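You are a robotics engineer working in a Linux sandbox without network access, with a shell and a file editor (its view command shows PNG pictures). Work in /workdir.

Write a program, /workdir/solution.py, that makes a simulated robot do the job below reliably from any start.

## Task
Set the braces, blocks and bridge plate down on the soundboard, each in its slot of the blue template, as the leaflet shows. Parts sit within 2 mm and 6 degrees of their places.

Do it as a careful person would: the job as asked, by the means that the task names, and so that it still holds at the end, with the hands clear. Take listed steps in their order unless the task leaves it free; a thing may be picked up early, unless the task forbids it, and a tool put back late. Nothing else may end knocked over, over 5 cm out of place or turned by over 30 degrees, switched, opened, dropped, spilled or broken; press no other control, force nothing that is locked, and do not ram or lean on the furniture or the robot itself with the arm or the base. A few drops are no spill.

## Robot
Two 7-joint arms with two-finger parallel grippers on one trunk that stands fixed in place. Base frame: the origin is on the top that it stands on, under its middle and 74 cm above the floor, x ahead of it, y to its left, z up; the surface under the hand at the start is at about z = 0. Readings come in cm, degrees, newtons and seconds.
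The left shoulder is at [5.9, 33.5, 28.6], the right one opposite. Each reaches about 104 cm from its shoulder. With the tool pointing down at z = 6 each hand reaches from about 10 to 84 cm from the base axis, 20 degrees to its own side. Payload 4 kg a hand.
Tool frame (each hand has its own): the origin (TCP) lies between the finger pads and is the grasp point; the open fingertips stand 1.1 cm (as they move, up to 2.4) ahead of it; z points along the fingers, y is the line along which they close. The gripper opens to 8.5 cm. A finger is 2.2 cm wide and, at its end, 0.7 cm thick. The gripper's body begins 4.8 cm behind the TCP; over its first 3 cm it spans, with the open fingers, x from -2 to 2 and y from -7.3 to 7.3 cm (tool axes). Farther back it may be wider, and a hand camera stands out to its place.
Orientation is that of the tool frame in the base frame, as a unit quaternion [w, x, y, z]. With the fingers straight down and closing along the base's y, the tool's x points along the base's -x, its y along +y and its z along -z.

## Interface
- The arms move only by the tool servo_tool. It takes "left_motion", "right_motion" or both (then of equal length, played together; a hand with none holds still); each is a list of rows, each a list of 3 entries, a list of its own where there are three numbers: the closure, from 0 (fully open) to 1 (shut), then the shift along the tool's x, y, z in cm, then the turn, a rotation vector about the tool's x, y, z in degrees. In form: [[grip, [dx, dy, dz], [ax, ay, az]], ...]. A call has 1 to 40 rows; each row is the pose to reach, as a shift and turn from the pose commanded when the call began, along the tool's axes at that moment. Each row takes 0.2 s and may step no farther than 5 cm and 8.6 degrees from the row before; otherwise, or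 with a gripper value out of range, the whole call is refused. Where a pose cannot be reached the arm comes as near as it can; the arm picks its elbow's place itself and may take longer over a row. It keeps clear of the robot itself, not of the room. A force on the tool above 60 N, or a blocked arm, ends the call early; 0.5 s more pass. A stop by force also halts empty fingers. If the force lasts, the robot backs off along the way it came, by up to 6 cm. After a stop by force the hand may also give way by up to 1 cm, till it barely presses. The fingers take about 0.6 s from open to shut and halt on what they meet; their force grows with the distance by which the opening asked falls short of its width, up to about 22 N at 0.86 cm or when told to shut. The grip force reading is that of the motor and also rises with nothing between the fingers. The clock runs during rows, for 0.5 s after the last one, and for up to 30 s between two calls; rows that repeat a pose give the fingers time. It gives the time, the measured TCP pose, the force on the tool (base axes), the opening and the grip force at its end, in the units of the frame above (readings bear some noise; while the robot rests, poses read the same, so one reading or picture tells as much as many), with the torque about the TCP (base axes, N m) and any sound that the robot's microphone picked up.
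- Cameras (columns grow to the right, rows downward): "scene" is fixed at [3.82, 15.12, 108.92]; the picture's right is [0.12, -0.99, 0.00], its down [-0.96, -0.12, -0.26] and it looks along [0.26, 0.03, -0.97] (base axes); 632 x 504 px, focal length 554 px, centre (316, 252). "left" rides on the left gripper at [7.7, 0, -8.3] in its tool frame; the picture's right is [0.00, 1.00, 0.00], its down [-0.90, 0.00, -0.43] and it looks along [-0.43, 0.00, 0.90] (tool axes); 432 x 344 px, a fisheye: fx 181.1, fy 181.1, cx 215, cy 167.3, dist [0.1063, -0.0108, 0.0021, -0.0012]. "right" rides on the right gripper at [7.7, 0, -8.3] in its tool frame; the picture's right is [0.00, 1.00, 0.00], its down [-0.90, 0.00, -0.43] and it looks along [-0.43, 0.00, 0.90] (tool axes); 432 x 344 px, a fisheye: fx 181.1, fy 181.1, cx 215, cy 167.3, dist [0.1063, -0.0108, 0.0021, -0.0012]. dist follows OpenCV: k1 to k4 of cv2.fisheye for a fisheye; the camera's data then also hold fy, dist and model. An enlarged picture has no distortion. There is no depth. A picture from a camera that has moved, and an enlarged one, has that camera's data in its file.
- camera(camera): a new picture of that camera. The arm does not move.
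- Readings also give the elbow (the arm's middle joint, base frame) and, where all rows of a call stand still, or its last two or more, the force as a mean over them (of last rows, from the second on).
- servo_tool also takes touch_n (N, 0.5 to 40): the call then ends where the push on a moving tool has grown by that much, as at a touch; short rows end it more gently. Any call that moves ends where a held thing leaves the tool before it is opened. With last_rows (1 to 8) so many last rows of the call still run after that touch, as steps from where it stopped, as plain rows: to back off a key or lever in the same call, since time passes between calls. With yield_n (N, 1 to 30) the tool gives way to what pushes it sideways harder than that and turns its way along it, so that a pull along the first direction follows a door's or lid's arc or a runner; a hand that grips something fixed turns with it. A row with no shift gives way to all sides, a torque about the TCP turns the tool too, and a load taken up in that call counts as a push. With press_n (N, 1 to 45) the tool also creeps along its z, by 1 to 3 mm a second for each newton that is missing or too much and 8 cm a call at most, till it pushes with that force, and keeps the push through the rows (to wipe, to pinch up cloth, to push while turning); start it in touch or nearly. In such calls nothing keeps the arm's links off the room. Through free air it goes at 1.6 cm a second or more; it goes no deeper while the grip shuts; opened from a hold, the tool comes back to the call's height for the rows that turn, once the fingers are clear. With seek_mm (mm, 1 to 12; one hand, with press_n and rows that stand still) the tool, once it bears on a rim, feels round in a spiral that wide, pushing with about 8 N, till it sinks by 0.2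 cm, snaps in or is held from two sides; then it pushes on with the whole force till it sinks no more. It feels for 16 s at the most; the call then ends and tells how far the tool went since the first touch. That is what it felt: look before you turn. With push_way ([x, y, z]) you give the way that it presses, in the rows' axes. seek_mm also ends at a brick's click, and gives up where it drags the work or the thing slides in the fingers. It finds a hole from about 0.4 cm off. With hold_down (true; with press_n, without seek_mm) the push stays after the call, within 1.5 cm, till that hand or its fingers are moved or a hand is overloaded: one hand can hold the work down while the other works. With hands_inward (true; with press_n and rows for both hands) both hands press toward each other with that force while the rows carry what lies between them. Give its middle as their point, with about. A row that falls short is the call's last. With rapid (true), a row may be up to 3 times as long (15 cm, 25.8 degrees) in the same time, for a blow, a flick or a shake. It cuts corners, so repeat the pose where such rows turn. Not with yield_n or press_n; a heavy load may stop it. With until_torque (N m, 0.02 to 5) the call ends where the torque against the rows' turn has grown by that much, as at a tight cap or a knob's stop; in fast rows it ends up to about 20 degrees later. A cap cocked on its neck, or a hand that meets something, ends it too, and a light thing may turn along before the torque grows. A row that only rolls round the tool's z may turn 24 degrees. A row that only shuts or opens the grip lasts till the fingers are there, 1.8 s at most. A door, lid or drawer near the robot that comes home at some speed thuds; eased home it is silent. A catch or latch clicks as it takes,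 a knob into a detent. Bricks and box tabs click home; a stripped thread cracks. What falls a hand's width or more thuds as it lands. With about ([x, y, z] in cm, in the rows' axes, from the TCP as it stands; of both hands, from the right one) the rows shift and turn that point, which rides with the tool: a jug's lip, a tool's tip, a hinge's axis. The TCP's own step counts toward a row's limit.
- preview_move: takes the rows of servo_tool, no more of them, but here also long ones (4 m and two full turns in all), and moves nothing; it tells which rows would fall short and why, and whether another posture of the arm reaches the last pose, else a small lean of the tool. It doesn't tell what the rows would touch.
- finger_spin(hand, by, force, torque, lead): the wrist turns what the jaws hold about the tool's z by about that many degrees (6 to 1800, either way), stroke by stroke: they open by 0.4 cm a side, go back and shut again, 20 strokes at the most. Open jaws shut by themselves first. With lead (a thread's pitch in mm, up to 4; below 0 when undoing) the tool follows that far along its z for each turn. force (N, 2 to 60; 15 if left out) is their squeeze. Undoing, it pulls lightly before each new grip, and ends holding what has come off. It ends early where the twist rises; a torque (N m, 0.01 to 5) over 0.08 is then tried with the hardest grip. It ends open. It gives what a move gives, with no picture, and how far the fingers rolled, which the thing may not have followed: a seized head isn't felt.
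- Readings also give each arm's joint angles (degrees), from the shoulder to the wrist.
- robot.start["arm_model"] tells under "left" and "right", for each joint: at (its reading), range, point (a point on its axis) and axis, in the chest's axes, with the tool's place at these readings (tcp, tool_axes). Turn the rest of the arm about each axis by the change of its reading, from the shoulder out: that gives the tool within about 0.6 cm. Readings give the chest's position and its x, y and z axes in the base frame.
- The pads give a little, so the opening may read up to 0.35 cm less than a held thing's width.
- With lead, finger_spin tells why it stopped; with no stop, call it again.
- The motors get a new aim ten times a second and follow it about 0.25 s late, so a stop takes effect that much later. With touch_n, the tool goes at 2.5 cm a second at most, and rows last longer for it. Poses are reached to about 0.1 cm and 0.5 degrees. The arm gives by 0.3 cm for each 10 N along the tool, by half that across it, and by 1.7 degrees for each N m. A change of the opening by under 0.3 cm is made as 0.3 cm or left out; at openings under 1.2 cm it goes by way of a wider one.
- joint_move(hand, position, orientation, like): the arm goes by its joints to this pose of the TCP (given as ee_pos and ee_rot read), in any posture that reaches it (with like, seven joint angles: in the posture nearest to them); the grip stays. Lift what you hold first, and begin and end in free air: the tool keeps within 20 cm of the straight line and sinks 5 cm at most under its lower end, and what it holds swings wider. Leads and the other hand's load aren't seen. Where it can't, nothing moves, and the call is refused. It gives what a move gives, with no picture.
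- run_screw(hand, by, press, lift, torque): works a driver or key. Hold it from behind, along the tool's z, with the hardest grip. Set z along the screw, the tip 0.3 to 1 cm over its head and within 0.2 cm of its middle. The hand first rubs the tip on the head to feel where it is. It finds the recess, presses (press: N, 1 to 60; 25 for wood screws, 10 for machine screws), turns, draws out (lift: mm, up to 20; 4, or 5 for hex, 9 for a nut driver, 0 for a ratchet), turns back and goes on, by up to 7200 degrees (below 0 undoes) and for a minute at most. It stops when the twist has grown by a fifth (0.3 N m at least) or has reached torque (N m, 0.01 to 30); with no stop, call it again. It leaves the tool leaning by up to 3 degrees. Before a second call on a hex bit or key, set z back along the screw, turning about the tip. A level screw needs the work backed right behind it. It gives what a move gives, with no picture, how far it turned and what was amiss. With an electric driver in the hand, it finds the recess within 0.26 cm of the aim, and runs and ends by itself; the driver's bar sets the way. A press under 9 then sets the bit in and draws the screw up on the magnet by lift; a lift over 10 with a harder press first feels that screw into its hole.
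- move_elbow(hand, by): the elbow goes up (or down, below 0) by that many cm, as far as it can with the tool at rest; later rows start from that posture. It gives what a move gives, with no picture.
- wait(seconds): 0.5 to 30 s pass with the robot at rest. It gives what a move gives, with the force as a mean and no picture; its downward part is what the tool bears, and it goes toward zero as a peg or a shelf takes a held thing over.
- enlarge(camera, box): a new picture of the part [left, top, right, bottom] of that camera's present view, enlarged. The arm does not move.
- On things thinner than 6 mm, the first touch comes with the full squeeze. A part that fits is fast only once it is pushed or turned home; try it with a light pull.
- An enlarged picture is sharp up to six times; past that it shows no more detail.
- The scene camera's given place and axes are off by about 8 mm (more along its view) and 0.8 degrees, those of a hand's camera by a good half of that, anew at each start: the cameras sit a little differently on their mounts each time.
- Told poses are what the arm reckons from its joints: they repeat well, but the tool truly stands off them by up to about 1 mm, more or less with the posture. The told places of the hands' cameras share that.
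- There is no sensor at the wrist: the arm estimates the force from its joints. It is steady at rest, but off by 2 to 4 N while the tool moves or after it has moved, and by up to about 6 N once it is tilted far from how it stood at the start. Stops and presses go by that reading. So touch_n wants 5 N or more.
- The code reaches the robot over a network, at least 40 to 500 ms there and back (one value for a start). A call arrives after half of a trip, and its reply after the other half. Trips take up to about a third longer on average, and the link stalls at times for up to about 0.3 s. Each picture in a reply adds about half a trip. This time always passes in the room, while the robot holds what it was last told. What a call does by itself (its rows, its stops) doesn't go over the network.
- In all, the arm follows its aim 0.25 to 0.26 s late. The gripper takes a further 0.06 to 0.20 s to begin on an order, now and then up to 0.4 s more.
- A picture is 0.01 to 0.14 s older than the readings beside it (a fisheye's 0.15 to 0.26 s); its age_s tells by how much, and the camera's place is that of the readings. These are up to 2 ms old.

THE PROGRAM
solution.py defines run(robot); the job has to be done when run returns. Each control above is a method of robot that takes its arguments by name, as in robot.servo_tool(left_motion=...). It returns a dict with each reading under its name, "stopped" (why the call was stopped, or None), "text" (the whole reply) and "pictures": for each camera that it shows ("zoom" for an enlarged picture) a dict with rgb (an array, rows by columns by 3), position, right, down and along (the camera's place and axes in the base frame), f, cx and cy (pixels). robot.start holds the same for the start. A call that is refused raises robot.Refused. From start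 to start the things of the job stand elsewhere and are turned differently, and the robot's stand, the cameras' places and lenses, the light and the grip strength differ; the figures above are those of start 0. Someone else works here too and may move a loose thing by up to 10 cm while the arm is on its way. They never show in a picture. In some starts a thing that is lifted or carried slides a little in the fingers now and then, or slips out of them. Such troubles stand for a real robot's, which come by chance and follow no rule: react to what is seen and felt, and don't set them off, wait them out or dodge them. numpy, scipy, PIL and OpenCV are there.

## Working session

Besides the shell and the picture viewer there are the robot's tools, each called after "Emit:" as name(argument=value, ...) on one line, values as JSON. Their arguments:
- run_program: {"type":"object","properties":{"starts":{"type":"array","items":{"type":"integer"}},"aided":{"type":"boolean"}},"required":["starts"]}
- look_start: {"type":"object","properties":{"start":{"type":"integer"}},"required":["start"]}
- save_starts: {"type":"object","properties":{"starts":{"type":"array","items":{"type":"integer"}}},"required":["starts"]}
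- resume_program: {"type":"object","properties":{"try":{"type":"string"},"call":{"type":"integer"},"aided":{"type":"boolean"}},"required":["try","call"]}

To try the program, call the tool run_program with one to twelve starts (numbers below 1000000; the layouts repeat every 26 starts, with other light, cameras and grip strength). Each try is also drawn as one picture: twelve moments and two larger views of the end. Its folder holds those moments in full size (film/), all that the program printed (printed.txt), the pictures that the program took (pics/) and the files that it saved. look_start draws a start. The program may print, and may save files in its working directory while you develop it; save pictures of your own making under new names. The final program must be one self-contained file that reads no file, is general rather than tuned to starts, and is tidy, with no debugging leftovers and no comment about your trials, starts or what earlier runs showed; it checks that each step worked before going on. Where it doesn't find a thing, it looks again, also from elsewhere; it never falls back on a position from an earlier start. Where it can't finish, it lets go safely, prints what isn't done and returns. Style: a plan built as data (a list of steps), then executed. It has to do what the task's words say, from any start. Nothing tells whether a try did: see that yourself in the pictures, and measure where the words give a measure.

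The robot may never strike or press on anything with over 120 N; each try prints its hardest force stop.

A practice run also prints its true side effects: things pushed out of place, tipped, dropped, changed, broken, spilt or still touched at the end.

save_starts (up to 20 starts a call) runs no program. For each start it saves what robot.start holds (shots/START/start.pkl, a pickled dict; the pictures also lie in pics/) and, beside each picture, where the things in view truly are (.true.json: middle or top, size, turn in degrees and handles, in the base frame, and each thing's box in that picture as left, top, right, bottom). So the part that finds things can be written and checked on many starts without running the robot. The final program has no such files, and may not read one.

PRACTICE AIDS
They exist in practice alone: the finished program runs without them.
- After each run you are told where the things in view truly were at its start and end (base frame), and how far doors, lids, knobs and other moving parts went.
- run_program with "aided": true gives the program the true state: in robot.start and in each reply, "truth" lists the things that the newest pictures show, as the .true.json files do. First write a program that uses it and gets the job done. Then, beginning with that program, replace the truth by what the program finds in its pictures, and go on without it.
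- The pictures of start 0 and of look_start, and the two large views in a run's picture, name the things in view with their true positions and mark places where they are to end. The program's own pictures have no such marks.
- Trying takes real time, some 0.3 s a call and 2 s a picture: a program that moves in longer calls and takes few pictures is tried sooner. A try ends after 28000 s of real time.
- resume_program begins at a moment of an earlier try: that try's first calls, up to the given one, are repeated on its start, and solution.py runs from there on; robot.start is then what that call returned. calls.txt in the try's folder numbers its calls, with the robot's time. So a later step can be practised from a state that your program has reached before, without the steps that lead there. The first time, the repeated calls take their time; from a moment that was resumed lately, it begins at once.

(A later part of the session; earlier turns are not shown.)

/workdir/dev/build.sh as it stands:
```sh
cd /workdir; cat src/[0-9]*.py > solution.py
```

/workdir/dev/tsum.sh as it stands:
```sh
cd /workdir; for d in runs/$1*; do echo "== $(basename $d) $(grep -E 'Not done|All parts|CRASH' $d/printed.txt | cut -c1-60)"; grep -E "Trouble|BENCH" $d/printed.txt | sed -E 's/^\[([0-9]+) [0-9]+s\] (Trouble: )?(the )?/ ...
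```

Emit:
run_program(starts=[128,124,108,138,139,140,141,142], aided=true)

```text
start 128: the program ran to its end; ended at 1414 s after 785 calls; force stops 0; side effects: none; picture: runs/051_start128/film.png
truly, at the start (base frame, cm): wide cross brace middle [39.9, 26.9, 0.8], turned 7.0 degrees; slim cross brace middle [39.7, 23.1, 0.8], turned 0.0 degrees; transverse bar middle [1.8, 16.5, 0.9], turned -123.0 degrees; long tone bar middle [36.9, 15.6, 0.7], turned -178.0 degrees; short tone bar middle [22.9, 16.6, 0.7], turned 17.0 degrees; short brace middle [24.2, 26.5, 0.7], turned -29.0 degrees; short brace middle [38.7, 11.5, 0.7], turned -18.0 degrees; short brace middle [13.0, 3.8, 0.7], turned -139.0 degrees; short brace middle [50.5, 37.9, 0.7], turned -179.0 degrees; short brace middle [54.3, 33.2, 0.7], turned -149.0 degrees; short brace middle [36.9, 41.5, 0.7], turned 149.0 degrees; neck block middle [27.3, 38.9, 2.5], turned 134.0 degrees; tail block middle [16.6, 36.1, 2.5], turned -59.0 degrees; bridge plate middle [39.5, 33.8, 1.1], turned -93.0 degrees; leaflet middle [63.2, 1.8, 13.3], turned -89.0 degrees; plate rest middle [39.5, 33.8, 0.4], turned -93.0 degrees
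truly, at the end (base frame, cm): wide cross brace middle [34.1, -9.6, 2.2], turned -45.0 degrees; slim cross brace middle [37.3, -9.6, 2.2], turned -135.0 degrees; transverse bar middle [1.8, 16.5, 0.9], turned -123.0 degrees; long tone bar middle [36.9, 15.6, 0.7], turned -178.0 degrees; short tone bar middle [22.9, 16.6, 0.7], turned 17.0 degrees; short brace middle [24.2, 26.5, 0.7], turned -29.0 degrees; short brace middle [38.7, 11.5, 0.7], turned -18.0 degrees; short brace middle [13.0, 3.8, 0.7], turned -139.0 degrees; short brace middle [50.5, 37.9, 0.7], turned -179.0 degrees; short brace middle [54.3, 33.2, 0.7], turned -149.0 degrees; short brace middle [36.9, 41.5, 0.7], turned 149.0 degrees; neck block middle [27.3, 38.9, 2.5], turned 134.0 degrees; tail block middle [16.6, 36.1, 2.5], turned -59.0 degrees; bridge plate middle [39.5, 33.8, 1.1], turned -93.0 degrees

start 124: the program ran to its end; ended at 1213 s after 622 calls; force stops 0; side effects: none; picture: runs/051_start124/film.png
truly, at the start (base frame, cm): wide cross brace middle [32.8, 26.8, 0.8], turned 1.0 degrees; slim cross brace middle [36.7, 22.4, 0.8], turned 4.0 degrees; transverse bar middle [45.5, 18.4, 0.9], turned -4.0 degrees; long tone bar middle [45.1, 15.5, 0.7], turned 0.0 degrees; short tone bar middle [22.8, 40.5, 0.7], turned 173.0 degrees; short brace middle [26.1, 32.0, 0.7], turned 8.0 degrees; short brace middle [42.6, 10.0, 0.7], turned -165.0 degrees; short brace middle [20.2, 17.4, 0.7], turned -46.0 degrees; short brace middle [49.6, 10.4, 0.7], turned 157.0 degrees; short brace middle [29.1, 14.2, 0.7], turned -161.0 degrees; short brace middle [34.8, 14.7, 0.7], turned 161.0 degrees; neck block middle [13.4, 5.7, 2.5], turned -139.0 degrees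; tail block middle [50.7, 31.9, 2.5], turned 59.0 degrees; bridge plate middle [36.2, 34.9, 1.1], turned -91.0 degrees; plate rest middle [36.2, 34.9, 0.4], turned -91.0 degrees; leaflet middle [64.9, 3.5, 13.3], turned -90.0 degrees
truly, at the end (base frame, cm): wide cross brace middle [34.1, -9.6, 2.2], turned -45.0 degrees; slim cross brace middle [37.3, -9.6, 2.2], turned -135.0 degrees; transverse bar middle [45.5, 18.4, 0.9], turned -4.0 degrees; long tone bar middle [45.1, 15.5, 0.7], turned 0.0 degrees; short tone bar middle [22.8, 40.5, 0.7], turned 173.0 degrees; short brace middle [26.1, 32.0, 0.7], turned 8.0 degrees; short brace middle [42.6, 10.0, 0.7], turned -165.0 degrees; short brace middle [20.2, 17.4, 0.7], turned -46.0 degrees; short brace middle [49.6, 10.4, 0.7], turned 157.0 degrees; short brace middle [29.1, 14.2, 0.7], turned -161.0 degrees; short brace middle [34.8, 14.7, 0.7], turned 161.0 degrees; neck block middle [13.4, 5.7, 2.5], turned -139.0 degrees; tail block middle [50.7, 31.9, 2.5], turned 59.0 degrees; bridge plate middle [36.2, 34.9, 1.1], turned -91.0 degrees

start 108: the program ran to its end; ended at 718 s after 489 calls; force stops 0; side effects: none; picture: runs/051_start108/film.png
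truly, at the start (base frame, cm): wide cross brace middle [37.6, 67.4, 0.8], turned 5.0 degrees; slim cross brace middle [41.7, 63.1, 0.8], turned 0.0 degrees; transverse bar middle [54.6, 77.0, 0.9], turned -176.0 degrees; long tone bar middle [36.6, 60.6, 0.7], turned 0.0 degrees; short tone bar middle [11.8, 47.6, 0.7], turned 167.0 degrees; short brace middle [18.9, 79.5, 0.7], turned 43.0 degrees; short brace middle [19.1, 71.2, 0.7], turned 156.0 degrees; short brace middle [53.3, 68.4, 0.7], turned -126.0 degrees; short brace middle [28.8, 55.4, 0.7], turned -45.0 degrees; short brace middle [21.2, 66.4, 0.7], turned -115.0 degrees; short brace middle [35.0, 80.1, 0.7], turned 123.0 degrees; neck block middle [12.7, 67.2, 2.5], turned 171.0 degrees; tail block middle [36.0, 51.7, 2.5], turned -70.0 degrees; bridge plate middle [38.3, 72.4, 1.1], turned -89.0 degrees; bar magnet middle [37.4, -1.4, 1.8], turned -90.0 degrees; base plate middle [43.9, -1.4, 2.2], turned -90.0 degrees
truly, at the end (base frame, cm): wide cross brace middle [34.1, 30.4, 2.2], turned -45.0 degrees; slim cross brace middle [37.3, 30.5, 2.2], turned -135.0 degrees; transverse bar middle [54.6, 77.0, 0.9], turned -176.0 degrees; long tone bar middle [36.6, 60.6, 0.7], turned 0.0 degrees; short tone bar middle [11.8, 47.6, 0.7], turned 167.0 degrees; short brace middle [18.9, 79.5, 0.7], turned 43.0 degrees; short brace middle [19.1, 71.2, 0.7], turned 156.0 degrees; short brace middle [53.3, 68.4, 0.7], turned -126.0 degrees; short brace middle [28.8, 55.4, 0.7], turned -45.0 degrees; short brace middle [21.2, 66.4, 0.7], turned -115.0 degrees; short brace middle [35.0, 80.1, 0.7], turned 123.0 degrees; neck block middle [12.7, 67.2, 2.5], turned 171.0 degrees; tail block middle [36.0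, 51.7, 2.5], turned -70.0 degrees; bridge plate middle [38.3, 72.4, 1.1], turned -89.0 degrees

start 138: the program ran to its end; ended at 991 s after 525 calls; force stops 0; side effects: none; picture: runs/051_start138/film.png
truly, at the start (base frame, cm): wide cross brace middle [41.5, 37.2, 0.8], turned -2.0 degrees; slim cross brace middle [39.7, 33.1, 0.8], turned 0.0 degrees; transverse bar middle [33.7, 27.8, 0.9], turned 14.0 degrees; long tone bar middle [5.0, 13.6, 0.7], turned -85.0 degrees; short tone bar middle [32.6, 49.1, 0.7], turned -178.0 degrees; short brace middle [45.1, 47.2, 0.7], turned -25.0 degrees; short brace middle [30.3, 41.1, 0.7], turned 54.0 degrees; short brace middle [15.7, 41.1, 0.7], turned -139.0 degrees; short brace middle [48.9, 22.3, 0.7], turned 72.0 degrees; short brace middle [54.4, 47.7, 0.7], turned -8.0 degrees; short brace middle [19.0, 22.4, 0.7], turned 115.0 degrees; neck block middle [14.2, 7.0, 2.5], turned 85.0 degrees; tail block middle [20.7, 37.9, 2.5], turned 54.0 degrees; bridge plate middle [42.1, 41.9, 1.1], turned -85.0 degrees; leaflet middle [63.3, 2.3, 13.3], turned -86.0 degrees
truly, at the end (base frame, cm): wide cross brace middle [34.1, 0.4, 2.2], turned -45.0 degrees; slim cross brace middle [37.3, 0.4, 2.2], turned -135.0 degrees; transverse bar middle [33.7, 27.8, 0.9], turned 14.0 degrees; long tone bar middle [5.0, 13.6, 0.7], turned -85.0 degrees; short tone bar middle [32.6, 49.1, 0.7], turned -178.0 degrees; short brace middle [45.1, 47.2, 0.7], turned -25.0 degrees; short brace middle [30.3, 41.1, 0.7], turned 54.0 degrees; short brace middle [15.7, 41.1, 0.7], turned -139.0 degrees; short brace middle [48.9, 22.3, 0.7], turned 72.0 degrees; short brace middle [54.4, 47.7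, 0.7], turned -8.0 degrees; short brace middle [19.0, 22.4, 0.7], turned 115.0 degrees; neck block middle [14.2, 7.0, 2.5], turned 85.0 degrees; tail block middle [20.7, 37.9, 2.5], turned 54.0 degrees; bridge plate middle [42.1, 41.9, 1.1], turned -85.0 degrees

start 139: the program ran to its end; ended at 1046 s after 699 calls; force stops 0; side effects: none; picture: runs/051_start139/film.png
truly, at the start (base frame, cm): wide cross brace middle [35.7, 27.6, 0.8], turned -3.0 degrees; slim cross brace middle [39.6, 23.7, 0.8], turned 0.0 degrees; transverse bar middle [39.4, 18.9, 0.9], turned 7.0 degrees; long tone bar middle [18.8, 16.9, 0.7], turned 7.0 degrees; short tone bar middle [32.9, 11.4, 0.7], turned -15.0 degrees; short brace middle [16.5, 12.0, 0.7], turned -153.0 degrees; short brace middle [48.5, 12.2, 0.7], turned -102.0 degrees; short brace middle [10.2, 1.7, 0.7], turned -64.0 degrees; short brace middle [41.9, 12.4, 0.7], turned -128.0 degrees; short brace middle [11.7, 23.0, 0.7], turned -70.0 degrees; short brace middle [16.7, 29.2, 0.7], turned 145.0 degrees; neck block middle [30.6, 36.1, 2.5], turned -1.0 degrees; tail block middle [24.0, 21.7, 2.5], turned -104.0 degrees; bridge plate middle [43.3, 34.0, 1.1], turned -96.0 degrees; plate rest middle [43.3, 34.0, 0.4], turned -96.0 degrees; leaflet middle [64.4, 9.2, 13.3], turned -91.0 degrees
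truly, at the end (base frame, cm): wide cross brace middle [34.1, -9.6, 2.2], turned -45.0 degrees; slim cross brace middle [37.4, -9.6, 2.2], turned -135.0 degrees; transverse bar middle [39.4, 18.9, 0.9], turned 7.0 degrees; long tone bar middle [18.8, 16.9, 0.7], turned 7.0 degrees; short tone bar middle [32.9, 11.4, 0.7], turned -15.0 degrees; short brace middle [16.5, 12.0, 0.7], turned -153.0 degrees; short brace middle [48.5, 12.2, 0.7], turned -102.0 degrees; short brace middle [10.2, 1.7, 0.7], turned -64.0 degrees; short brace middle [41.9, 12.4, 0.7], turned -128.0 degrees; short brace middle [11.7, 23.0, 0.7], turned -70.0 degrees; short brace middle [16.7, 29.2, 0.7], turned 145.0 degrees; neck block middle [30.6, 36.1, 2.5], turned -1.0 degrees; tail block middle [24.0, 21.7, 2.5], turned -104.0 degrees; bridge plate middle [43.3, 34.0, 1.1], turned -96.0 degrees

start 140: the program ran to its end; ended at 753 s after 489 calls; force stops 0; side effects: none; picture: runs/051_start140/film.png
truly, at the start (base frame, cm): wide cross brace middle [39.7, 27.0, 0.8], turned 0.0 degrees; slim cross brace middle [40.4, 9.6, 0.8], turned 179.0 degrees; transverse bar middle [43.8, 20.7, 0.9], turned -9.0 degrees; long tone bar middle [45.8, 14.5, 0.7], turned 9.0 degrees; short tone bar middle [13.3, 10.9, 0.7], turned -15.0 degrees; short brace middle [30.3, 34.3, 0.7], turned 52.0 degrees; short brace middle [4.9, 7.4, 0.7], turned -105.0 degrees; short brace middle [51.9, 5.5, 0.7], turned 128.0 degrees; short brace middle [29.4, 16.1, 0.7], turned 115.0 degrees; short brace middle [31.2, 22.6, 0.7], turned 152.0 degrees; short brace middle [30.5, 39.3, 0.7], turned 128.0 degrees; neck block middle [13.6, 27.4, 2.5], turned 121.0 degrees; tail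 block middle [22.2, 22.1, 2.5], turned 47.0 degrees; bridge plate middle [40.9, 33.5, 1.1], turned -99.0 degrees; leaflet middle [64.1, 2.3, 13.3], turned -90.0 degrees
truly, at the end (base frame, cm): wide cross brace middle [34.1, -9.6, 2.2], turned -45.0 degrees; slim cross brace middle [37.4, -9.6, 2.2], turned -135.0 degrees; transverse bar middle [43.8, 20.7, 0.9], turned -9.0 degrees; long tone bar middle [45.8, 14.5, 0.7], turned 9.0 degrees; short tone bar middle [13.3, 10.9, 0.7], turned -15.0 degrees; short brace middle [4.9, 7.4, 0.7], turned -105.0 degrees; short brace middle [29.4, 16.1, 0.7], turned 115.0 degrees; short brace middle [31.2, 22.6, 0.7], turned 152.0 degrees; neck block middle [13.6, 27.4, 2.5], turned 121.0 degrees; tail block middle [22.2, 22.1, 2.5], turned 47.0 degrees; bridge plate middle [40.9, 33.5, 1.1], turned -99.0 degrees

start 141: the program ran to its end; ended at 950 s after 516 calls; force stops 0; side effects: none; picture: runs/051_start141/film.png
truly, at the start (base frame, cm): wide cross brace middle [45.8, 27.3, 0.8], turned 177.0 degrees; slim cross brace middle [39.2, 23.5, 0.8], turned -1.0 degrees; transverse bar middle [43.4, 20.5, 0.9], turned -2.0 degrees; long tone bar middle [46.4, 14.9, 0.7], turned -10.0 degrees; short tone bar middle [45.2, 36.9, 0.7], turned 3.0 degrees; short brace middle [23.0, 24.9, 0.7], turned -10.0 degrees; short brace middle [30.0, 29.2, 0.7], turned 19.0 degrees; short brace middle [31.9, 10.3, 0.7], turned 174.0 degrees; short brace middle [52.2, 33.7, 0.7], turned -23.0 degrees; short brace middle [32.2, 33.1, 0.7], turned -45.0 degrees; short brace middle [17.7, 34.4, 0.7], turned -169.0 degrees; neck block middle [24.1, 35.6, 2.5], turned 0.0 degrees; tail block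 middle [31.6, 16.2, 2.5], turned -34.0 degrees; bridge plate middle [42.6, 32.5, 1.1], turned -84.0 degrees; leaflet middle [64.1, 2.3, 13.3], turned -90.0 degrees
truly, at the end (base frame, cm): wide cross brace middle [34.1, -9.6, 2.2], turned -45.0 degrees; slim cross brace middle [37.3, -9.6, 2.2], turned -135.0 degrees; transverse bar middle [43.4, 20.5, 0.9], turned -2.0 degrees; long tone bar middle [46.4, 14.9, 0.7], turned -10.0 degrees; short tone bar middle [45.2, 36.9, 0.7], turned 3.0 degrees; short brace middle [31.9, 10.3, 0.7], turned 174.0 degrees; neck block middle [24.1, 35.6, 2.5], turned 0.0 degrees; tail block middle [31.6, 16.2, 2.5], turned -34.0 degrees; bridge plate middle [42.6, 32.5, 1.1], turned -84.0 degrees

start 142: the program ran to its end; ended at 839 s after 530 calls; force stops 0; side effects: none; picture: runs/051_start142/film.png
truly, at the start (base frame, cm): wide cross brace middle [37.4, 26.2, 0.8], turned -6.0 degrees; slim cross brace middle [45.4, 38.2, 0.8], turned 7.0 degrees; transverse bar middle [40.5, 20.3, 0.9], turned 4.0 degrees; long tone bar middle [45.9, 16.6, 0.7], turned 5.0 degrees; short tone bar middle [14.4, 20.6, 0.7], turned -58.0 degrees; short brace middle [21.4, 28.2, 0.7], turned -119.0 degrees; short brace middle [31.3, 33.8, 0.7], turned -85.0 degrees; short brace middle [51.8, 7.1, 0.7], turned -72.0 degrees; short brace middle [30.8, 10.1, 0.7], turned -128.0 degrees; short brace middle [17.7, 11.8, 0.7], turned -34.0 degrees; short brace middle [46.9, 13.3, 0.7], turned 0.0 degrees; neck block middle [16.6, 36.0, 2.5], turned -141.0 degrees; tail block middle [25.9, 37.9, 2.5], turned -131.0 degrees; bridge plate middle [41.9, 31.8, 1.1], turned -83.0 degrees; leaflet middle [64.5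, 4.2, 13.3], turned -90.0 degrees; plate rest middle [41.9, 31.8, 0.4], turned -83.0 degrees
truly, at the end (base frame, cm): wide cross brace middle [34.1, -9.6, 2.2], turned -45.0 degrees; slim cross brace middle [37.4, -9.6, 2.2], turned -135.0 degrees; transverse bar middle [40.5, 20.3, 0.9], turned 4.0 degrees; long tone bar middle [45.9, 16.6, 0.7], turned 5.0 degrees; short brace middle [31.3, 33.8, 0.7], turned -85.0 degrees; short brace middle [51.8, 7.1, 0.7], turned -72.0 degrees; short brace middle [30.8, 10.1, 0.7], turned -128.0 degrees; short brace middle [17.7, 11.8, 0.7], turned -34.0 degrees; short brace middle [46.9, 13.3, 0.7], turned 0.0 degrees; neck block middle [16.6, 36.0, 2.5], turned -141.0 degrees; tail block middle [25.9, 37.9, 2.5], turned -131.0 degrees; bridge plate middle [41.9, 31.8, 1.1], turned -83.0 degrees
```

```bash
cd /workdir && sh dev/build.sh && cmp solution.py /tmp/final_v2.py && echo same && wc -l solution.py src/* && sh dev/tsum.sh 051 | head -60
```

```text
same
  2498 solution.py
   125 src/10_geometry.py
   221 src/20_model.py
   146 src/30_arm.py
   241 src/40_vision.py
   323 src/45_parts.py
   202 src/50_room.py
   176 src/60_hand.py
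   285 src/70_grasp.py
   331 src/80_worker.py
   448 src/90_job.py
  4996 total
== 051_start108 

== 051_start124 
142 slim does not sit in its slot|475 slim does not sit in its slot|
== 051_start128 
428 slim slipped|
== 051_start138 

== 051_start139 
464 slim does not sit in its slot|480 wide has come out of its slot|527 wide slipped|587 slim is held askew|597 slim MOVED|
== 051_start140 

== 051_start141 

== 051_start142 
```

```bash
cd /workdir && for d in runs/051_start*; do echo "== $d"; grep -E "JB|Trouble" $d/printed.txt | cut -c1-170 | head -24; done | head -150
```

```text
== runs/051_start108
[140 95s] JB before [-0.3 -0.3  4.8] mm [ 0.11 -0.04 -0.11] deg [0.7 0.5 0.2] [('wi', [34.1, 30.4, 2.2], 0, [1.5, 3.0]), ('sl', [37.3, 30.4, 2.7], 0, [1.9, 3.5])]
[142 99s] JB after [-0.7  0.1 -0.1] mm [ 0.04  0.11 -0.11] deg [ 0.5 -0.4 -0.7] [('wi', [34.1, 30.4, 2.2], 0, [1.5, 3.0]), ('sl', [37.4, 30.4, 2.2], 0, [1.5, 3.0])]
[205 128s] JB before [ 0.1 -0.2  4.7] mm [-0.11  0.04  0.13] deg [ 1.   0.  -0.7] [('wi', [34.1, 30.4, 2.2], 0, [1.5, 3.0]), ('sl', [37.3, 30.5, 2.7], 0, [1.9, 3.4])]
[207 132s] JB after [-0.1  0.2 -0.1] mm [ 0.47 -0.07  0.03] deg [-0.1  0.5  1.3] [('wi', [34.1, 30.4, 2.2], 0, [1.5, 3.0]), ('sl', [37.3, 30.4, 2.2], 0, [1.5, 3.0])]
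[274 161s] JB before [-0.4 -0.1  4.2] mm [0.19 0.17 0.13] deg [-0.7  1.2 -1.8] [('wi', [34.1, 30.4, 2.2], 0, [1.5, 3.0]), ('sl', [37.4, 30.4, 2.7], 0, [1.8, 3.5])]
[276 165s] JB after [-0.4  0.2  0. ] mm [0.26 0.02 0.23] deg [ 0.  1. -1.] [('wi', [34.1, 30.4, 2.2], 0, [1.5, 3.0]), ('sl', [37.3, 30.4, 2.2], 0, [1.5, 3.0])]
[336 193s] JB before [ 0.1 -0.   4.8] mm [ 0.13  0.32 -0.03] deg [-0.1  0.6  0.1] [('wi', [34.1, 30.4, 2.2], 0, [1.5, 3.0]), ('sl', [37.3, 30.4, 2.7], 0, [1.9, 3.5])]
[338 197s] JB after [ 0.1  0.2 -0.1] mm [-0.26 -0.02  0.08] deg [ 1.3  0.5 -0.1] [('wi', [34.1, 30.4, 2.2], 0, [1.5, 3.0]), ('sl', [37.4, 30.4, 2.2], 0, [1.5, 3.0])]
[398 224s] JB before [ 0.3 -0.1  3.8] mm [-0.3  -0.12  0.17] deg [ 0.5 -2.6 -2.1] [('wi', [34.1, 30.4, 2.2], 0, [1.5, 3.0]), ('sl', [37.3, 30.5, 2.6], 1, [1.7, 3.6])]
[400 228s] JB after [ 0.   0.3 -0.3] mm [-0.26 -0.02  0.17] deg [-1.   1.6 -0.5] [('wi', [34.1, 30.4, 2.2], 0, [1.5, 3.0]), ('sl', [37.3, 30.4, 2.2], 0, [1.5, 3.0])]
[467 257s] JB before [ 0.2 -0.1  4.5] mm [-0.34 -0.23 -0.12] deg [ 0.2  2.2 -0.6] [('wi', [34.1, 30.4, 2.2], 0, [1.5, 3.0]), ('sl', [37.3, 30.4, 2.7], 1, [1.9, 3.5])]
[469 261s] JB after [-0.3 -0.4  0.2] mm [-0.21  0.09  0.14] deg [ 1.9  2.9 -0.3] [('wi', [34.1, 30.4, 2.2], 0, [1.5, 3.0]), ('sl', [37.3, 30.5, 2.2], 0, [1.5, 3.0])]
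== runs/051_start124
[124 97s] JB before [-0.  -0.1  4.3] mm [-0.11  0.04 -0.01] deg [-0.7  1.2  0.3] [('wi', [34.1, -9.6, 2.2], 0, [1.5, 3.0]), ('sl', [37.3, -9.6, 2.7], 0, [1.9, 3.4])]
[126 101s] JB after [-1.6 -0.1 -1.3] mm [ 0.   -0.    0.25] deg [-0.7  1.4  4.4] [('wi', [34.1, -9.6, 2.2], 0, [1.5, 3.0]), ('sl', [37.4, -9.5, 2.4], 1, [1.4, 3.4])]
[142 108s] Trouble: the slim cross brace does not sit in its slot.
[206 146s] JB before [-0.1  0.3  4.6] mm [ 0.11 -0.04 -0.05] deg [0.1 0.7 0.2] [('wi', [34.1, -9.6, 2.2], 0, [1.5, 3.0]), ('sl', [37.4, -9.6, 2.7], 0, [1.9, 3.5])]
[208 150s] JB after [-0.   0.2 -0.7] mm [0.15 0.06 0.06] deg [-1.5  0.4  0.9] [('wi', [34.1, -9.6, 2.2], 0, [1.5, 3.0]), ('sl', [37.3, -9.6, 2.2], 0, [1.5, 3.0])]
[271 187s] JB before [-0.3 -0.1  3.9] mm [ 0.02 -0.26 -0.45] deg [ 0.2  1.1 -1.6] [('wi', [34.1, -9.6, 2.2], 0, [1.5, 3.0]), ('sl', [37.3, -9.5, 2.6], 0, [1.9, 3.4])]
[273 191s] JB after [-0.5 -0.3 -0.8] mm [ 0.26  0.02 -0.35] deg [0.8 3.8 2.2] [('wi', [34.1, -9.6, 2.2], 0, [1.5, 3.0]), ('sl', [37.3, -9.6, 2.2], 0, [1.5, 3.0])]
[330 224s] JB before [0.2 0.4 4.6] mm [ 0.    0.   -0.15] deg [-0.3  0.5 -0.8] [('wi', [34.1, -9.6, 2.2], 0, [1.5, 3.0]), ('sl', [37.3, -9.6, 2.7], 0, [1.9, 3.4])]
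[332 227s] JB after [-1.3  0.5  0.5] mm [ 0.17 -0.19  0.11] deg [1.1 4.5 4.7] [('wi', [34.1, -9.6, 2.2], 0, [1.5, 3.0]), ('sl', [37.3, -9.7, 2.2], 0, [1.5, 3.0])]
[395 264s] JB before [-0.2 -0.5  4.1] mm [-0.09 -0.21  0.28] deg [ 0.3  1.5 -1.3] [('wi', [34.1, -9.6, 2.2], 0, [1.5, 3.0]), ('sl', [37.3, -9.6, 2.6], 0, [1.8, 3.4])]
[397 267s] JB after [-0.5  0.  -1.1] mm [0.04 0.11 0.38] deg [-0.2  1.6 -1. ] [('wi', [34.1, -9.6, 2.2], 0, [1.5, 3.0]), ('sl', [37.3, -9.6, 2.2], 0, [1.5, 3.0])]
[457 302s] JB before [0.3 0.5 4.1] mm [ 0.11 -0.04 -0.14] deg [-0.8  1.8 -0.2] [('wi', [34.1, -9.6, 2.2], 0, [1.5, 3.0]), ('sl', [37.3, -9.6, 2.6], 0, [1.9, 3.4])]
[459 306s] JB after [-1.1 -0.  -1.3] mm [-0.3  -0.12  0.23] deg [-1.6  1.4  4.1] [('wi', [34.1, -9.6, 2.2], 0, [1.5, 3.0]), ('sl', [37.4, -9.5, 2.4], 1, [1.4, 3.4])]
[475 313s] Trouble: the slim cross brace does not sit in its slot.
[535 346s] JB before [-0.5  0.   4.4] mm [-0.09 -0.21  0.1 ] deg [-0.8  1.6 -0.8] [('wi', [34.1, -9.5, 2.2], 0, [1.5, 3.0]), ('sl', [37.3, -9.5, 2.6], 0, [1.9, 3.4])]
[537 350s] JB after [-0.3  0.3 -0.9] mm [ 0.11 -0.04  0.14] deg [0.1 1.7 2.9] [('wi', [34.1, -9.6, 2.2], 0, [1.5, 3.0]), ('sl', [37.3, -9.6, 2.2], 0, [1.5, 3.0])]
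[594 382s] JB before [-0.3  0.   4.7] mm [-0.15 -0.06 -0.02] deg [-0.2 -0.3 -0.3] [('wi', [34.1, -9.6, 2.2], 0, [1.5, 3.0]), ('sl', [37.3, -9.6, 2.7], 0, [1.9, 3.5])]
[596 386s] JB after [-0.   0.3 -0.7] mm [ 0.26  0.02 -0.02] deg [-0.9  2.   3.7] [('wi', [34.1, -9.6, 2.2], 0, [1.5, 3.0]), ('sl', [37.3, -9.7, 2.2], 0, [1.5, 3.0])]
== runs/051_start128
[315 240s] JB before [-0.1 -0.7  4.4] mm [-0.26 -0.02 -0.1 ] deg [ 2.3  0.4 -0.1] [('wi', [34.1, -9.6, 2.2], 0, [1.5, 3.0]), ('sl', [37.2, -9.6, 2.6], 0, [1.9, 3.4])]
[317 244s] JB after [-0.3  0.3 -0.4] mm [ 0.32 -0.13  0.47] deg [-0.3  1.8  0.7] [('wi', [34.1, -9.6, 2.2], 0, [1.5, 3.0]), ('sl', [37.3, -9.7, 2.3], 0, [1.5, 3.1])]
[381 277s] JB before [-0.3  0.3  5.2] mm [-0.04 -0.11  0.15] deg [1.7 0.3 1.4] [('wi', [34.1, -9.6, 2.2], 0, [1.5, 3.0]), ('sl', [37.4, -9.6, 2.8], 3, [1.4, 4.1])]
[383 281s] JB after [-0.8  0.2 -0.9] mm [ 0.02 -0.26  0.15] deg [-0.1  1.2  3.3] [('wi', [34.1, -9.6, 2.2], 0, [1.5, 3.0]), ('sl', [37.3, -9.6, 2.2], 0, [1.5, 3.0])]
[428 304s] Trouble: the slim cross brace slipped out of the fingers.
[558 382s] JB before [-0.2 -0.   4.3] mm [-0.11  0.04  0.17] deg [ 1.6  0.7 -1. ] [('wi', [34.1, -9.6, 2.2], 0, [1.5, 3.0]), ('sl', [37.3, -9.5, 2.6], 0, [1.9, 3.4])]
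[560 385s] JB after [-0.4  0.2 -1.2] mm [0.04 0.11 0.27] deg [0.1 3.1 3.2] [('wi', [34.1, -9.6, 2.2], 0, [1.5, 3.0]), ('sl', [37.3, -9.6, 2.2], 0, [1.5, 3.0])]
[625 419s] JB before [-0.1 -0.1  4.7] mm [ 0.04  0.11 -0.23] deg [ 0.3  2.5 -1. ] [('wi', [34.1, -9.6, 2.2], 0, [1.5, 3.0]), ('sl', [37.3, -9.6, 2.8], 1, [1.8, 3.8])]
[627 422s] JB after [-0.7  0.4 -1.2] mm [-0.   -0.   -0.08] deg [0.  3.9 1.4] [('wi', [34.1, -9.7, 2.2], 0, [1.5, 3.0]), ('sl', [37.3, -9.7, 2.6], 2, [1.5, 3.8])]
[694 458s] JB before [-0.6 -0.1  4.2] mm [ 0.11 -0.04  0.05] deg [ 0.5  1.4 -0.8] [('wi', [34.1, -9.6, 2.2], 0, [1.5, 3.0]), ('sl', [37.3, -9.6, 2.7], 1, [1.6, 3.7])]
[696 461s] JB after [-0.3  0.4 -0.7] mm [ 0.18 -0.45  0.05] deg [-1.   3.1  2.8] [('wi', [34.1, -9.6, 2.2], 0, [1.5, 3.0]), ('sl', [37.3, -9.7, 2.2], 0, [1.5, 3.0])]
[760 495s] JB before [-0.3  0.1  4.6] mm [-0.06  0.15  0.16] deg [-0.9  1.7  0.7] [('wi', [34.1, -9.6, 2.2], 0, [1.5, 3.0]), ('sl', [37.3, -9.6, 2.7], 0, [1.9, 3.4])]
[762 498s] JB after [-0.7  0.1 -0.9] mm [-0.11  0.04  0.27] deg [0.1 3.2 0.3] [('wi', [34.1, -9.6, 2.2], 0, [1.5, 3.0]), ('sl', [37.3, -9.6, 2.2], 0, [1.5, 3.0])]
== runs/051_start138
[163 103s] JB before [ 0.3 -0.2  4.6] mm [ 0.02 -0.26 -0.34] deg [0.1 1.6 0.7] [('wi', [34.1, 0.4, 2.2], 0, [1.5, 3.0]), ('sl', [37.3, 0.4, 2.7], 0, [1.9, 3.4])]
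[165 106s] JB after [ 0.3  0.1 -0. ] mm [-0.11 -0.57  0.07] deg [-0.4  1.9  1.6] [('wi', [34.1, 0.4, 2.2], 0, [1.5, 3.0]), ('sl', [37.3, 0.4, 2.2], 0, [1.5, 3.0])]
[229 143s] JB before [-0.3  0.1  4.4] mm [ 0.11 -0.04 -0.02] deg [0.3 2.5 0.9] [('wi', [34.1, 0.4, 2.2], 0, [1.5, 3.0]), ('sl', [37.3, 0.4, 2.6], 0, [1.9, 3.4])]
[231 147s] JB after [0.1 0.1 0.1] mm [-0.26 -0.02  0.19] deg [0.2 2.1 1.1] [('wi', [34.1, 0.4, 2.2], 0, [1.5, 3.0]), ('sl', [37.3, 0.4, 2.2], 0, [1.5, 3.0])]
[299 185s] JB before [-0.3 -0.1  3.9] mm [-0.09 -0.21  0.  ] deg [1.4 0.3 0.8] [('wi', [34.1, 0.4, 2.2], 0, [1.5, 3.0]), ('sl', [37.3, 0.4, 2.6], 0, [1.9, 3.4])]
[301 189s] JB after [-0.1  0.4 -0.2] mm [-0.17 -0.42  0.  ] deg [1.8 0.9 2.1] [('wi', [34.1, 0.4, 2.2], 0, [1.5, 3.0]), ('sl', [37.3, 0.4, 2.2], 0, [1.5, 3.0])]
[367 224s] JB before [ 0.1 -0.   4.8] mm [-0.11  0.04  0.01] deg [1.3 1.2 1.1] [('wi', [34.1, 0.4, 2.2], 0, [1.5, 3.0]), ('sl', [37.3, 0.4, 2.7], 0, [1.9, 3.5])]
[369 228s] JB after [0.2 0.5 0.2] mm [-0.04 -0.11  0.12] deg [1.5 1.6 1.2] [('wi', [34.1, 0.4, 2.2], 0, [1.5, 3.0]), ('sl', [37.3, 0.3, 2.2], 0, [1.5, 3.0])]
[437 265s] JB before [-0.2  0.4  4.4] mm [-0.11  0.04  0.02] deg [1.3 1.1 0. ] [('wi', [34.1, 0.4, 2.2], 0, [1.5, 3.0]), ('sl', [37.3, 0.4, 2.6], 0, [1.8, 3.4])]
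[439 269s] JB after [-0.1  0.4  0.4] mm [ 0.27 -0.24  0.12] deg [0.5 2.6 1.4] [('wi', [34.1, 0.4, 2.2], 0, [1.5, 3.0]), ('sl', [37.3, 0.4, 2.2], 0, [1.5, 3.0])]
[502 303s] JB before [-0.3 -0.5  3.8] mm [-0.17  0.19  0.06] deg [1.4 1.9 0.8] [('wi', [34.1, 0.4, 2.2], 0, [1.5, 3.0]), ('sl', [37.3, 0.4, 2.6], 0, [1.8, 3.4])]
[504 306s] JB after [ 0.2 -0.   0.1] mm [-0.04 -0.11 -0.3 ] deg [2.5 1.2 1.5] [('wi', [34.1, 0.4, 2.2], 0, [1.5, 3.0]), ('sl', [37.3, 0.4, 2.2], 0, [1.5, 3.0])]
== runs/051_start139
[113 80s] JB before [ 0.  -0.5  4.5] mm [-0.11  0.04 -0.12] deg [-0.5 -0.2  0.2] [('wi', [34.1, -9.6, 2.2], 0, [1.5, 3.0]), ('sl', [37.3, -9.6, 2.6], 0, [1.8, 3.4])]
[115 84s] JB after [-0.3 -0.   0.2] mm [ 0.17 -0.19  0.24] deg [-1.1 -0.2  1.3] [('wi', [34.1, -9.6, 2.2], 0, [1.5, 3.0]), ('sl', [37.3, -9.6, 2.2], 0, [1.5, 3.0])]
[176 111s] JB before [0.2 0.9 4.6] mm [0.45 0.18 0.24] deg [-0.7  0.8  1.2] [('wi', [34.1, -9.6, 2.2], 0, [1.5, 3.0]), ('sl', [37.4, -9.6, 2.6], 1, [1.8, 3.5])]
[178 115s] JB after [-0.1  0.5  0. ] mm [0.04 0.11 0.03] deg [-0.3  0.  -0.1] [('wi', [34.1, -9.6, 2.2], 0, [1.5, 3.0]), ('sl', [37.4, -9.6, 2.2], 0, [1.5, 3.0])]
[239 142s] JB before [ 0.1 -0.1  4. ] mm [-0.47  0.07 -0.04] deg [ 0.  -0.4 -0.4] [('wi', [34.1, -9.6, 2.2], 0, [1.5, 3.0]), ('sl', [37.3, -9.6, 2.6], 0, [1.8, 3.4])]
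[242 147s] JB after [ 0.8 -0.  -0. ] mm [-0.24 -0.27 -0.04] deg [-0.8  0.7  2.6] [('wi', [34.1, -9.6, 2.2], 0, [1.5, 3.0]), ('sl', [37.3, -9.6, 2.2], 0, [1.5, 3.0])]
[308 176s] JB before [0.3 0.1 4.8] mm [-0.19 -0.17  0.09] deg [ 0.5 -0.2  0.2] [('wi', [34.1, -9.6, 2.2], 0, [1.5, 3.0]), ('sl', [37.3, -9.6, 2.7], 0, [1.8, 3.5])]
[310 180s] JB after [0.2 0.7 0. ] mm [0.26 0.02 0.09] deg [0.3 0.1 0.8] [('wi', [34.1, -9.6, 2.2], 0, [1.5, 3.0]), ('sl', [37.4, -9.6, 2.2], 0, [1.5, 3.0])]
[373 208s] JB before [ 0.1 -0.1  4.6] mm [0.03 0.36 0.23] deg [ 0.2 -0.6  1.6] [('wi', [34.1, -9.6, 2.2], 0, [1.5, 3.0]), ('sl', [37.3, -9.6, 2.7], 1, [1.8, 3.5])]
[375 211s] JB after [-0.3  0.2 -0.3] mm [-0.12  0.3   0.13] deg [-0.5  0.3  2. ] [('wi', [34.1, -9.6, 2.2], 0, [1.5, 3.0]), ('sl', [37.4, -9.6, 2.2], 0, [1.5, 3.0])]
[441 241s] JB before [-0.2 -0.1  5.1] mm [-0.04 -0.11  0.04] deg [-1.4 -0.5  0.7] [('wi', [33.9, -9.8, 2.2], 51, [1.4, 3.1]), ('sl', [37.3, -9.5, 2.7], 0, [1.9, 3.5])]
[444 246s] JB after [-0.4  0.2  3.6] mm [ 0.19  0.17 -0.06] deg [-1.  -0.4  1.3] [('wi', [33.9, -9.8, 2.2], 60, [1.5, 3.0]), ('sl', [37.3, -9.6, 2.6], 1, [1.6, 3.5])]
[464 256s] Trouble: the slim cross brace does not sit in its slot.
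[480 264s] Trouble: the wide cross brace has come out of its slot.
[527 292s] Trouble: the wide cross brace slipped out of the fingers.
[587 332s] Trouble: the slim cross brace is held askew.
[597 339s] Trouble: the slim cross brace is not where it was.
[674 369s] JB before [-0.3  0.4  4. ] mm [ 0.09  0.21 -0.11] deg [-0.3  0.   0.4] [('wi', [34.1, -9.6, 2.2], 0, [1.5, 3.0]), ('sl', [37.4, -9.6, 2.6], 1, [1.8, 3.4])]
[676 372s] JB after [-0.   0.5 -0.1] mm [-0.04 -0.11 -0.01] deg [-1.4  0.1  1.4] [('wi', [34.1, -9.6, 2.2], 0, [1.5, 3.0]), ('sl', [37.4, -9.6, 2.2], 0, [1.5, 3.0])]
== runs/051_start140
[144 99s] JB before [ 0.4 -0.1  4.7] mm [-0.05  0.19  0.  ] deg [-1.1  1.3  0.9] [('wi', [34.1, -9.6, 2.2], 0, [1.5, 3.0]), ('sl', [37.3, -9.6, 2.7], 0, [1.9, 3.5])]
[146 103s] JB after [ 0.7  0.  -0.2] mm [ 0.21 -0.3  -0.28] deg [0.1 1.3 1.4] [('wi', [34.1, -9.6, 2.2], 0, [1.5, 3.0]), ('sl', [37.3, -9.6, 2.3], 0, [1.5, 3.1])]
[210 131s] JB before [0.3 0.2 4.1] mm [-0.11  0.04  0.05] deg [-1.3 -0.3 -0.4] [('wi', [34.1, -9.6, 2.2], 0, [1.5, 3.0]), ('sl', [37.3, -9.6, 2.6], 0, [1.8, 3.4])]
[212 134s] JB after [-0.3  0.1 -0.2] mm [ 0.17 -0.19 -0.21] deg [-0.8  1.2  1.3] [('wi', [34.1, -9.6, 2.2], 0, [1.5, 3.0]), ('sl', [37.3, -9.6, 2.2], 0, [1.5, 3.0])]
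[275 162s] JB before [-0.  -0.2  4.7] mm [-0.15 -0.06 -0.  ] deg [-1.   1.2  0.1] [('wi', [34.1, -9.6, 2.2], 0, [1.5, 3.0]), ('sl', [37.3, -9.6, 2.7], 0, [1.9, 3.4])]
[277 166s] JB after [0.1 0.7 0.1] mm [ 0.32 -0.13 -0.11] deg [-0.8  1.3 -0.3] [('wi', [34.1, -9.6, 2.2], 0, [1.5, 3.0]), ('sl', [37.4, -9.6, 2.2], 0, [1.5, 3.0])]
[341 196s] JB before [-0.2  0.1  4. ] mm [ 0.11 -0.04 -0.1 ] deg [-1.6  0.3  0.7] [('wi', [34.1, -9.6, 2.2], 0, [1.5, 3.0]), ('sl', [37.4, -9.6, 2.6], 0, [1.8, 3.4])]
[343 199s] JB after [-0.3  0.2 -0.3] mm [ 0.02 -0.26  0.05] deg [-0.6  0.8  0.5] [('wi', [34.1, -9.6, 2.2], 0, [1.5, 3.0]), ('sl', [37.4, -9.6, 2.2], 0, [1.5, 3.0])]
[404 225s] JB before [-0.3  0.1  4.1] mm [-0.04 -0.11 -0.13] deg [-0.9  1.4 -0.2] [('wi', [34.1, -9.6, 2.2], 0, [1.5, 3.0]), ('sl', [37.3, -9.6, 2.6], 0, [1.8, 3.4])]
[406 229s] JB after [-0.2  0.2  0.2] mm [-0.26 -0.02  0.12] deg [-1.8  0.3 -1.1] [('wi', [34.1, -9.6, 2.2], 0, [1.5, 3.0]), ('sl', [37.4, -9.6, 2.2], 0, [1.5, 3.0])]
[466 257s] JB before [-0.4 -0.3  4.5] mm [-0.09 -0.21  0.22] deg [-1.7  1.2  0.4] [('wi', [34.1, -9.6, 2.2], 0, [1.5, 3.0]), ('sl', [37.3, -9.6, 2.7], 0, [1.9, 3.4])]
[468 261s] JB after [-0.6  0.2 -0. ] mm [ 0.02 -0.26  0.  ] deg [-1.2 -0.7 -1.2] [('wi', [34.1, -9.6, 2.2], 0, [1.5, 3.0]), ('sl', [37.4, -9.6, 2.2], 0, [1.5, 3.0])]
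== runs/051_start141
[141 104s] JB before [-0.  -0.2  4.3] mm [-0.04 -0.11  0.02] deg [ 0.2 -0.5  0. ] [('wi', [34.1, -9.6, 2.2], 0, [1.5, 3.0]), ('sl', [37.3, -9.6, 2.6], 0, [1.8, 3.5])]
[143 108s] JB after [ 0.9  0.1 -0. ] mm [-0.07 -0.47  0.02] deg [ 0.2 -1.5  0.2] [('wi', [34.1, -9.6, 2.2], 0, [1.5, 3.0]), ('sl', [37.3, -9.7, 2.2], 0, [1.5, 3.0])]
[208 141s] JB before [-0.1 -0.4  4.7] mm [-0.12  0.3  -0.08] deg [-0.2 -2.1 -0.1] [('wi', [34.1, -9.6, 2.2], 0, [1.5, 3.0]), ('sl', [37.3, -9.6, 2.7], 0, [1.8, 3.5])]
[210 145s] JB after [-0.3  0.1  0. ] mm [ 0.11 -0.04  0.28] deg [ 0.6 -2.5  0.6] [('wi', [34.1, -9.6, 2.2], 0, [1.5, 3.0]), ('sl', [37.3, -9.6, 2.2], 0, [1.5, 3.0])]
[285 185s] JB before [0.2 0.3 4.6] mm [ 0.17  0.42 -0.18] deg [ 0.3 -0.9  0. ] [('wi', [34.1, -9.5, 2.2], 0, [1.5, 3.0]), ('sl', [37.3, -9.6, 2.7], 0, [1.8, 3.5])]
[287 189s] JB after [0.2 0.2 0. ] mm [-0.    0.    0.07] deg [-0.3 -0.8  4.6] [('wi', [34.1, -9.6, 2.2], 0, [1.5, 3.0]), ('sl', [37.3, -9.6, 2.2], 0, [1.5, 3.0])]
[350 221s] JB before [-0.3 -0.3  4. ] mm [0.13 0.32 0.32] deg [-0.6 -1.2 -0.9] [('wi', [34.1, -9.6, 2.2], 0, [1.5, 3.0]), ('sl', [37.3, -9.5, 2.6], 0, [1.8, 3.4])]
[352 225s] JB after [-0.2  0.4 -0. ] mm [-0.    0.    0.32] deg [-1.4  0.5  6.1] [('wi', [34.1, -9.6, 2.2], 0, [1.5, 3.0]), ('sl', [37.4, -9.6, 2.2], 0, [1.5, 3.0])]
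[418 258s] JB before [-0.2  0.2  4.4] mm [-0.15 -0.06  0.09] deg [-0.6 -1.  -0.7] [('wi', [34.1, -9.6, 2.2], 0, [1.5, 3.0]), ('sl', [37.3, -9.6, 2.7], 0, [1.9, 3.4])]
[420 262s] JB after [-0.2  0.4  0. ] mm [-0.34 -0.23  0.24] deg [-0.2 -1.6 -0.3] [('wi', [34.1, -9.6, 2.2], 0, [1.5, 3.0]), ('sl', [37.4, -9.6, 2.2], 0, [1.5, 3.0])]
[492 297s] JB before [0.5 0.2 4.7] mm [0.03 0.36 0.23] deg [ 0.1 -1.3 -1.1] [('wi', [34.0, -9.6, 2.2], 0, [1.5, 3.0]), ('sl', [37.2, -9.6, 2.6], 0, [1.8, 3.4])]
[494 301s] JB after [ 0.2 -0.4 -0.1] mm [-0.11  0.04 -0.03] deg [ 0.9 -1.3  0.7] [('wi', [34.1, -9.6, 2.2], 0, [1.5, 3.0]), ('sl', [37.3, -9.6, 2.2], 0, [1.5, 3.0])]
== runs/051_start142
[148 106s] JB before [ 0.1 -0.   4.5] mm [-0.06  0.15  0.11] deg [-0.5 -0.9  1. ] [('wi', [34.1, -9.6, 2.2], 0, [1.5, 3.0]), ('sl', [37.3, -9.6, 2.7], 0, [1.9, 3.4])]
[150 109s] JB after [-0.   0.3  0. ] mm [ 0.06 -0.15 -0.04] deg [-0.6 -0.6  1.5] [('wi', [34.1, -9.6, 2.2], 0, [1.5, 3.0]), ('sl', [37.4, -9.6, 2.2], 0, [1.5, 3.0])]
[213 138s] JB before [ 0.2 -0.1  4.2] mm [-0.19 -0.17  0.09] deg [-1.5  0.  -0.3] [('wi', [34.1, -9.6, 2.2], 0, [1.5, 3.0]), ('sl', [37.3, -9.5, 2.6], 0, [1.8, 3.4])]
[215 142s] JB after [0.2 0.1 0. ] mm [ 0.06 -0.15 -0.06] deg [-1.1  0.4  0.7] [('wi', [34.1, -9.6, 2.2], 0, [1.5, 3.0]), ('sl', [37.3, -9.5, 2.2], 0, [1.5, 3.0])]
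[277 171s] JB before [-0.  -0.2  4.4] mm [-0.11  0.04 -0.03] deg [-1.1 -0.5  1. ] [('wi', [34.1, -9.6, 2.2], 0, [1.5, 3.0]), ('sl', [37.3, -9.6, 2.6], 0, [1.9, 3.4])]
[279 175s] JB after [-0.2  0.1  0. ] mm [ 0.06 -0.15  0.12] deg [-0.9 -1.2  0.2] [('wi', [34.1, -9.6, 2.2], 0, [1.5, 3.0]), ('sl', [37.4, -9.6, 2.2], 0, [1.5, 3.0])]
[366 215s] JB before [ 0.1 -1.   4.5] mm [ 0.15  0.06 -0.04] deg [-0.4 -0.4  0.8] [('wi', [34.1, -9.5, 2.2], 0, [1.5, 3.0]), ('sl', [37.3, -9.5, 2.7], 0, [1.9, 3.5])]
[368 218s] JB after [0.4 0.1 0. ] mm [ 0.11 -0.04  0.11] deg [-1.2 -1.   1.4] [('wi', [34.1, -9.6, 2.2], 0, [1.5, 3.0]), ('sl', [37.4, -9.6, 2.2], 0, [1.5, 3.0])]
[437 252s] JB before [-0.6  0.5  4.1] mm [ 0.13  0.32 -0.05] deg [-0.7  0.4  0.4] [('wi', [34.1, -9.6, 2.2], 0, [1.5, 3.0]), ('sl', [37.4, -9.6, 2.6], 0, [1.8, 3.4])]
[439 255s] JB after [-0.1  0.6  0. ] mm [-0.   0.   0.1] deg [-0.8 -1.7  2.3] [('wi', [34.1, -9.6, 2.2], 0, [1.5, 3.0]), ('sl', [37.4, -9.6, 2.2], 0, [1.5, 3.0])]
[506 286s] JB before [-0.2  0.8  4.5] mm [-0.04 -0.11  0.09] deg [-0.6 -0.3  1.7] [('wi', [34.1, -9.6, 2.2], 0, [1.5, 3.0]), ('sl', [37.4, -9.6, 2.6], 0, [1.9, 3.4])]
[508 290s] JB after [-0.3  0.7 -0.3] mm [ 0.17 -0.19 -0.02] deg [-0.3 -0.3  1.4] [('wi', [34.1, -9.6, 2.2], 0, [1.5, 3.0]), ('sl', [37.4, -9.6, 2.2], 0, [1.5, 3.0])]
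```

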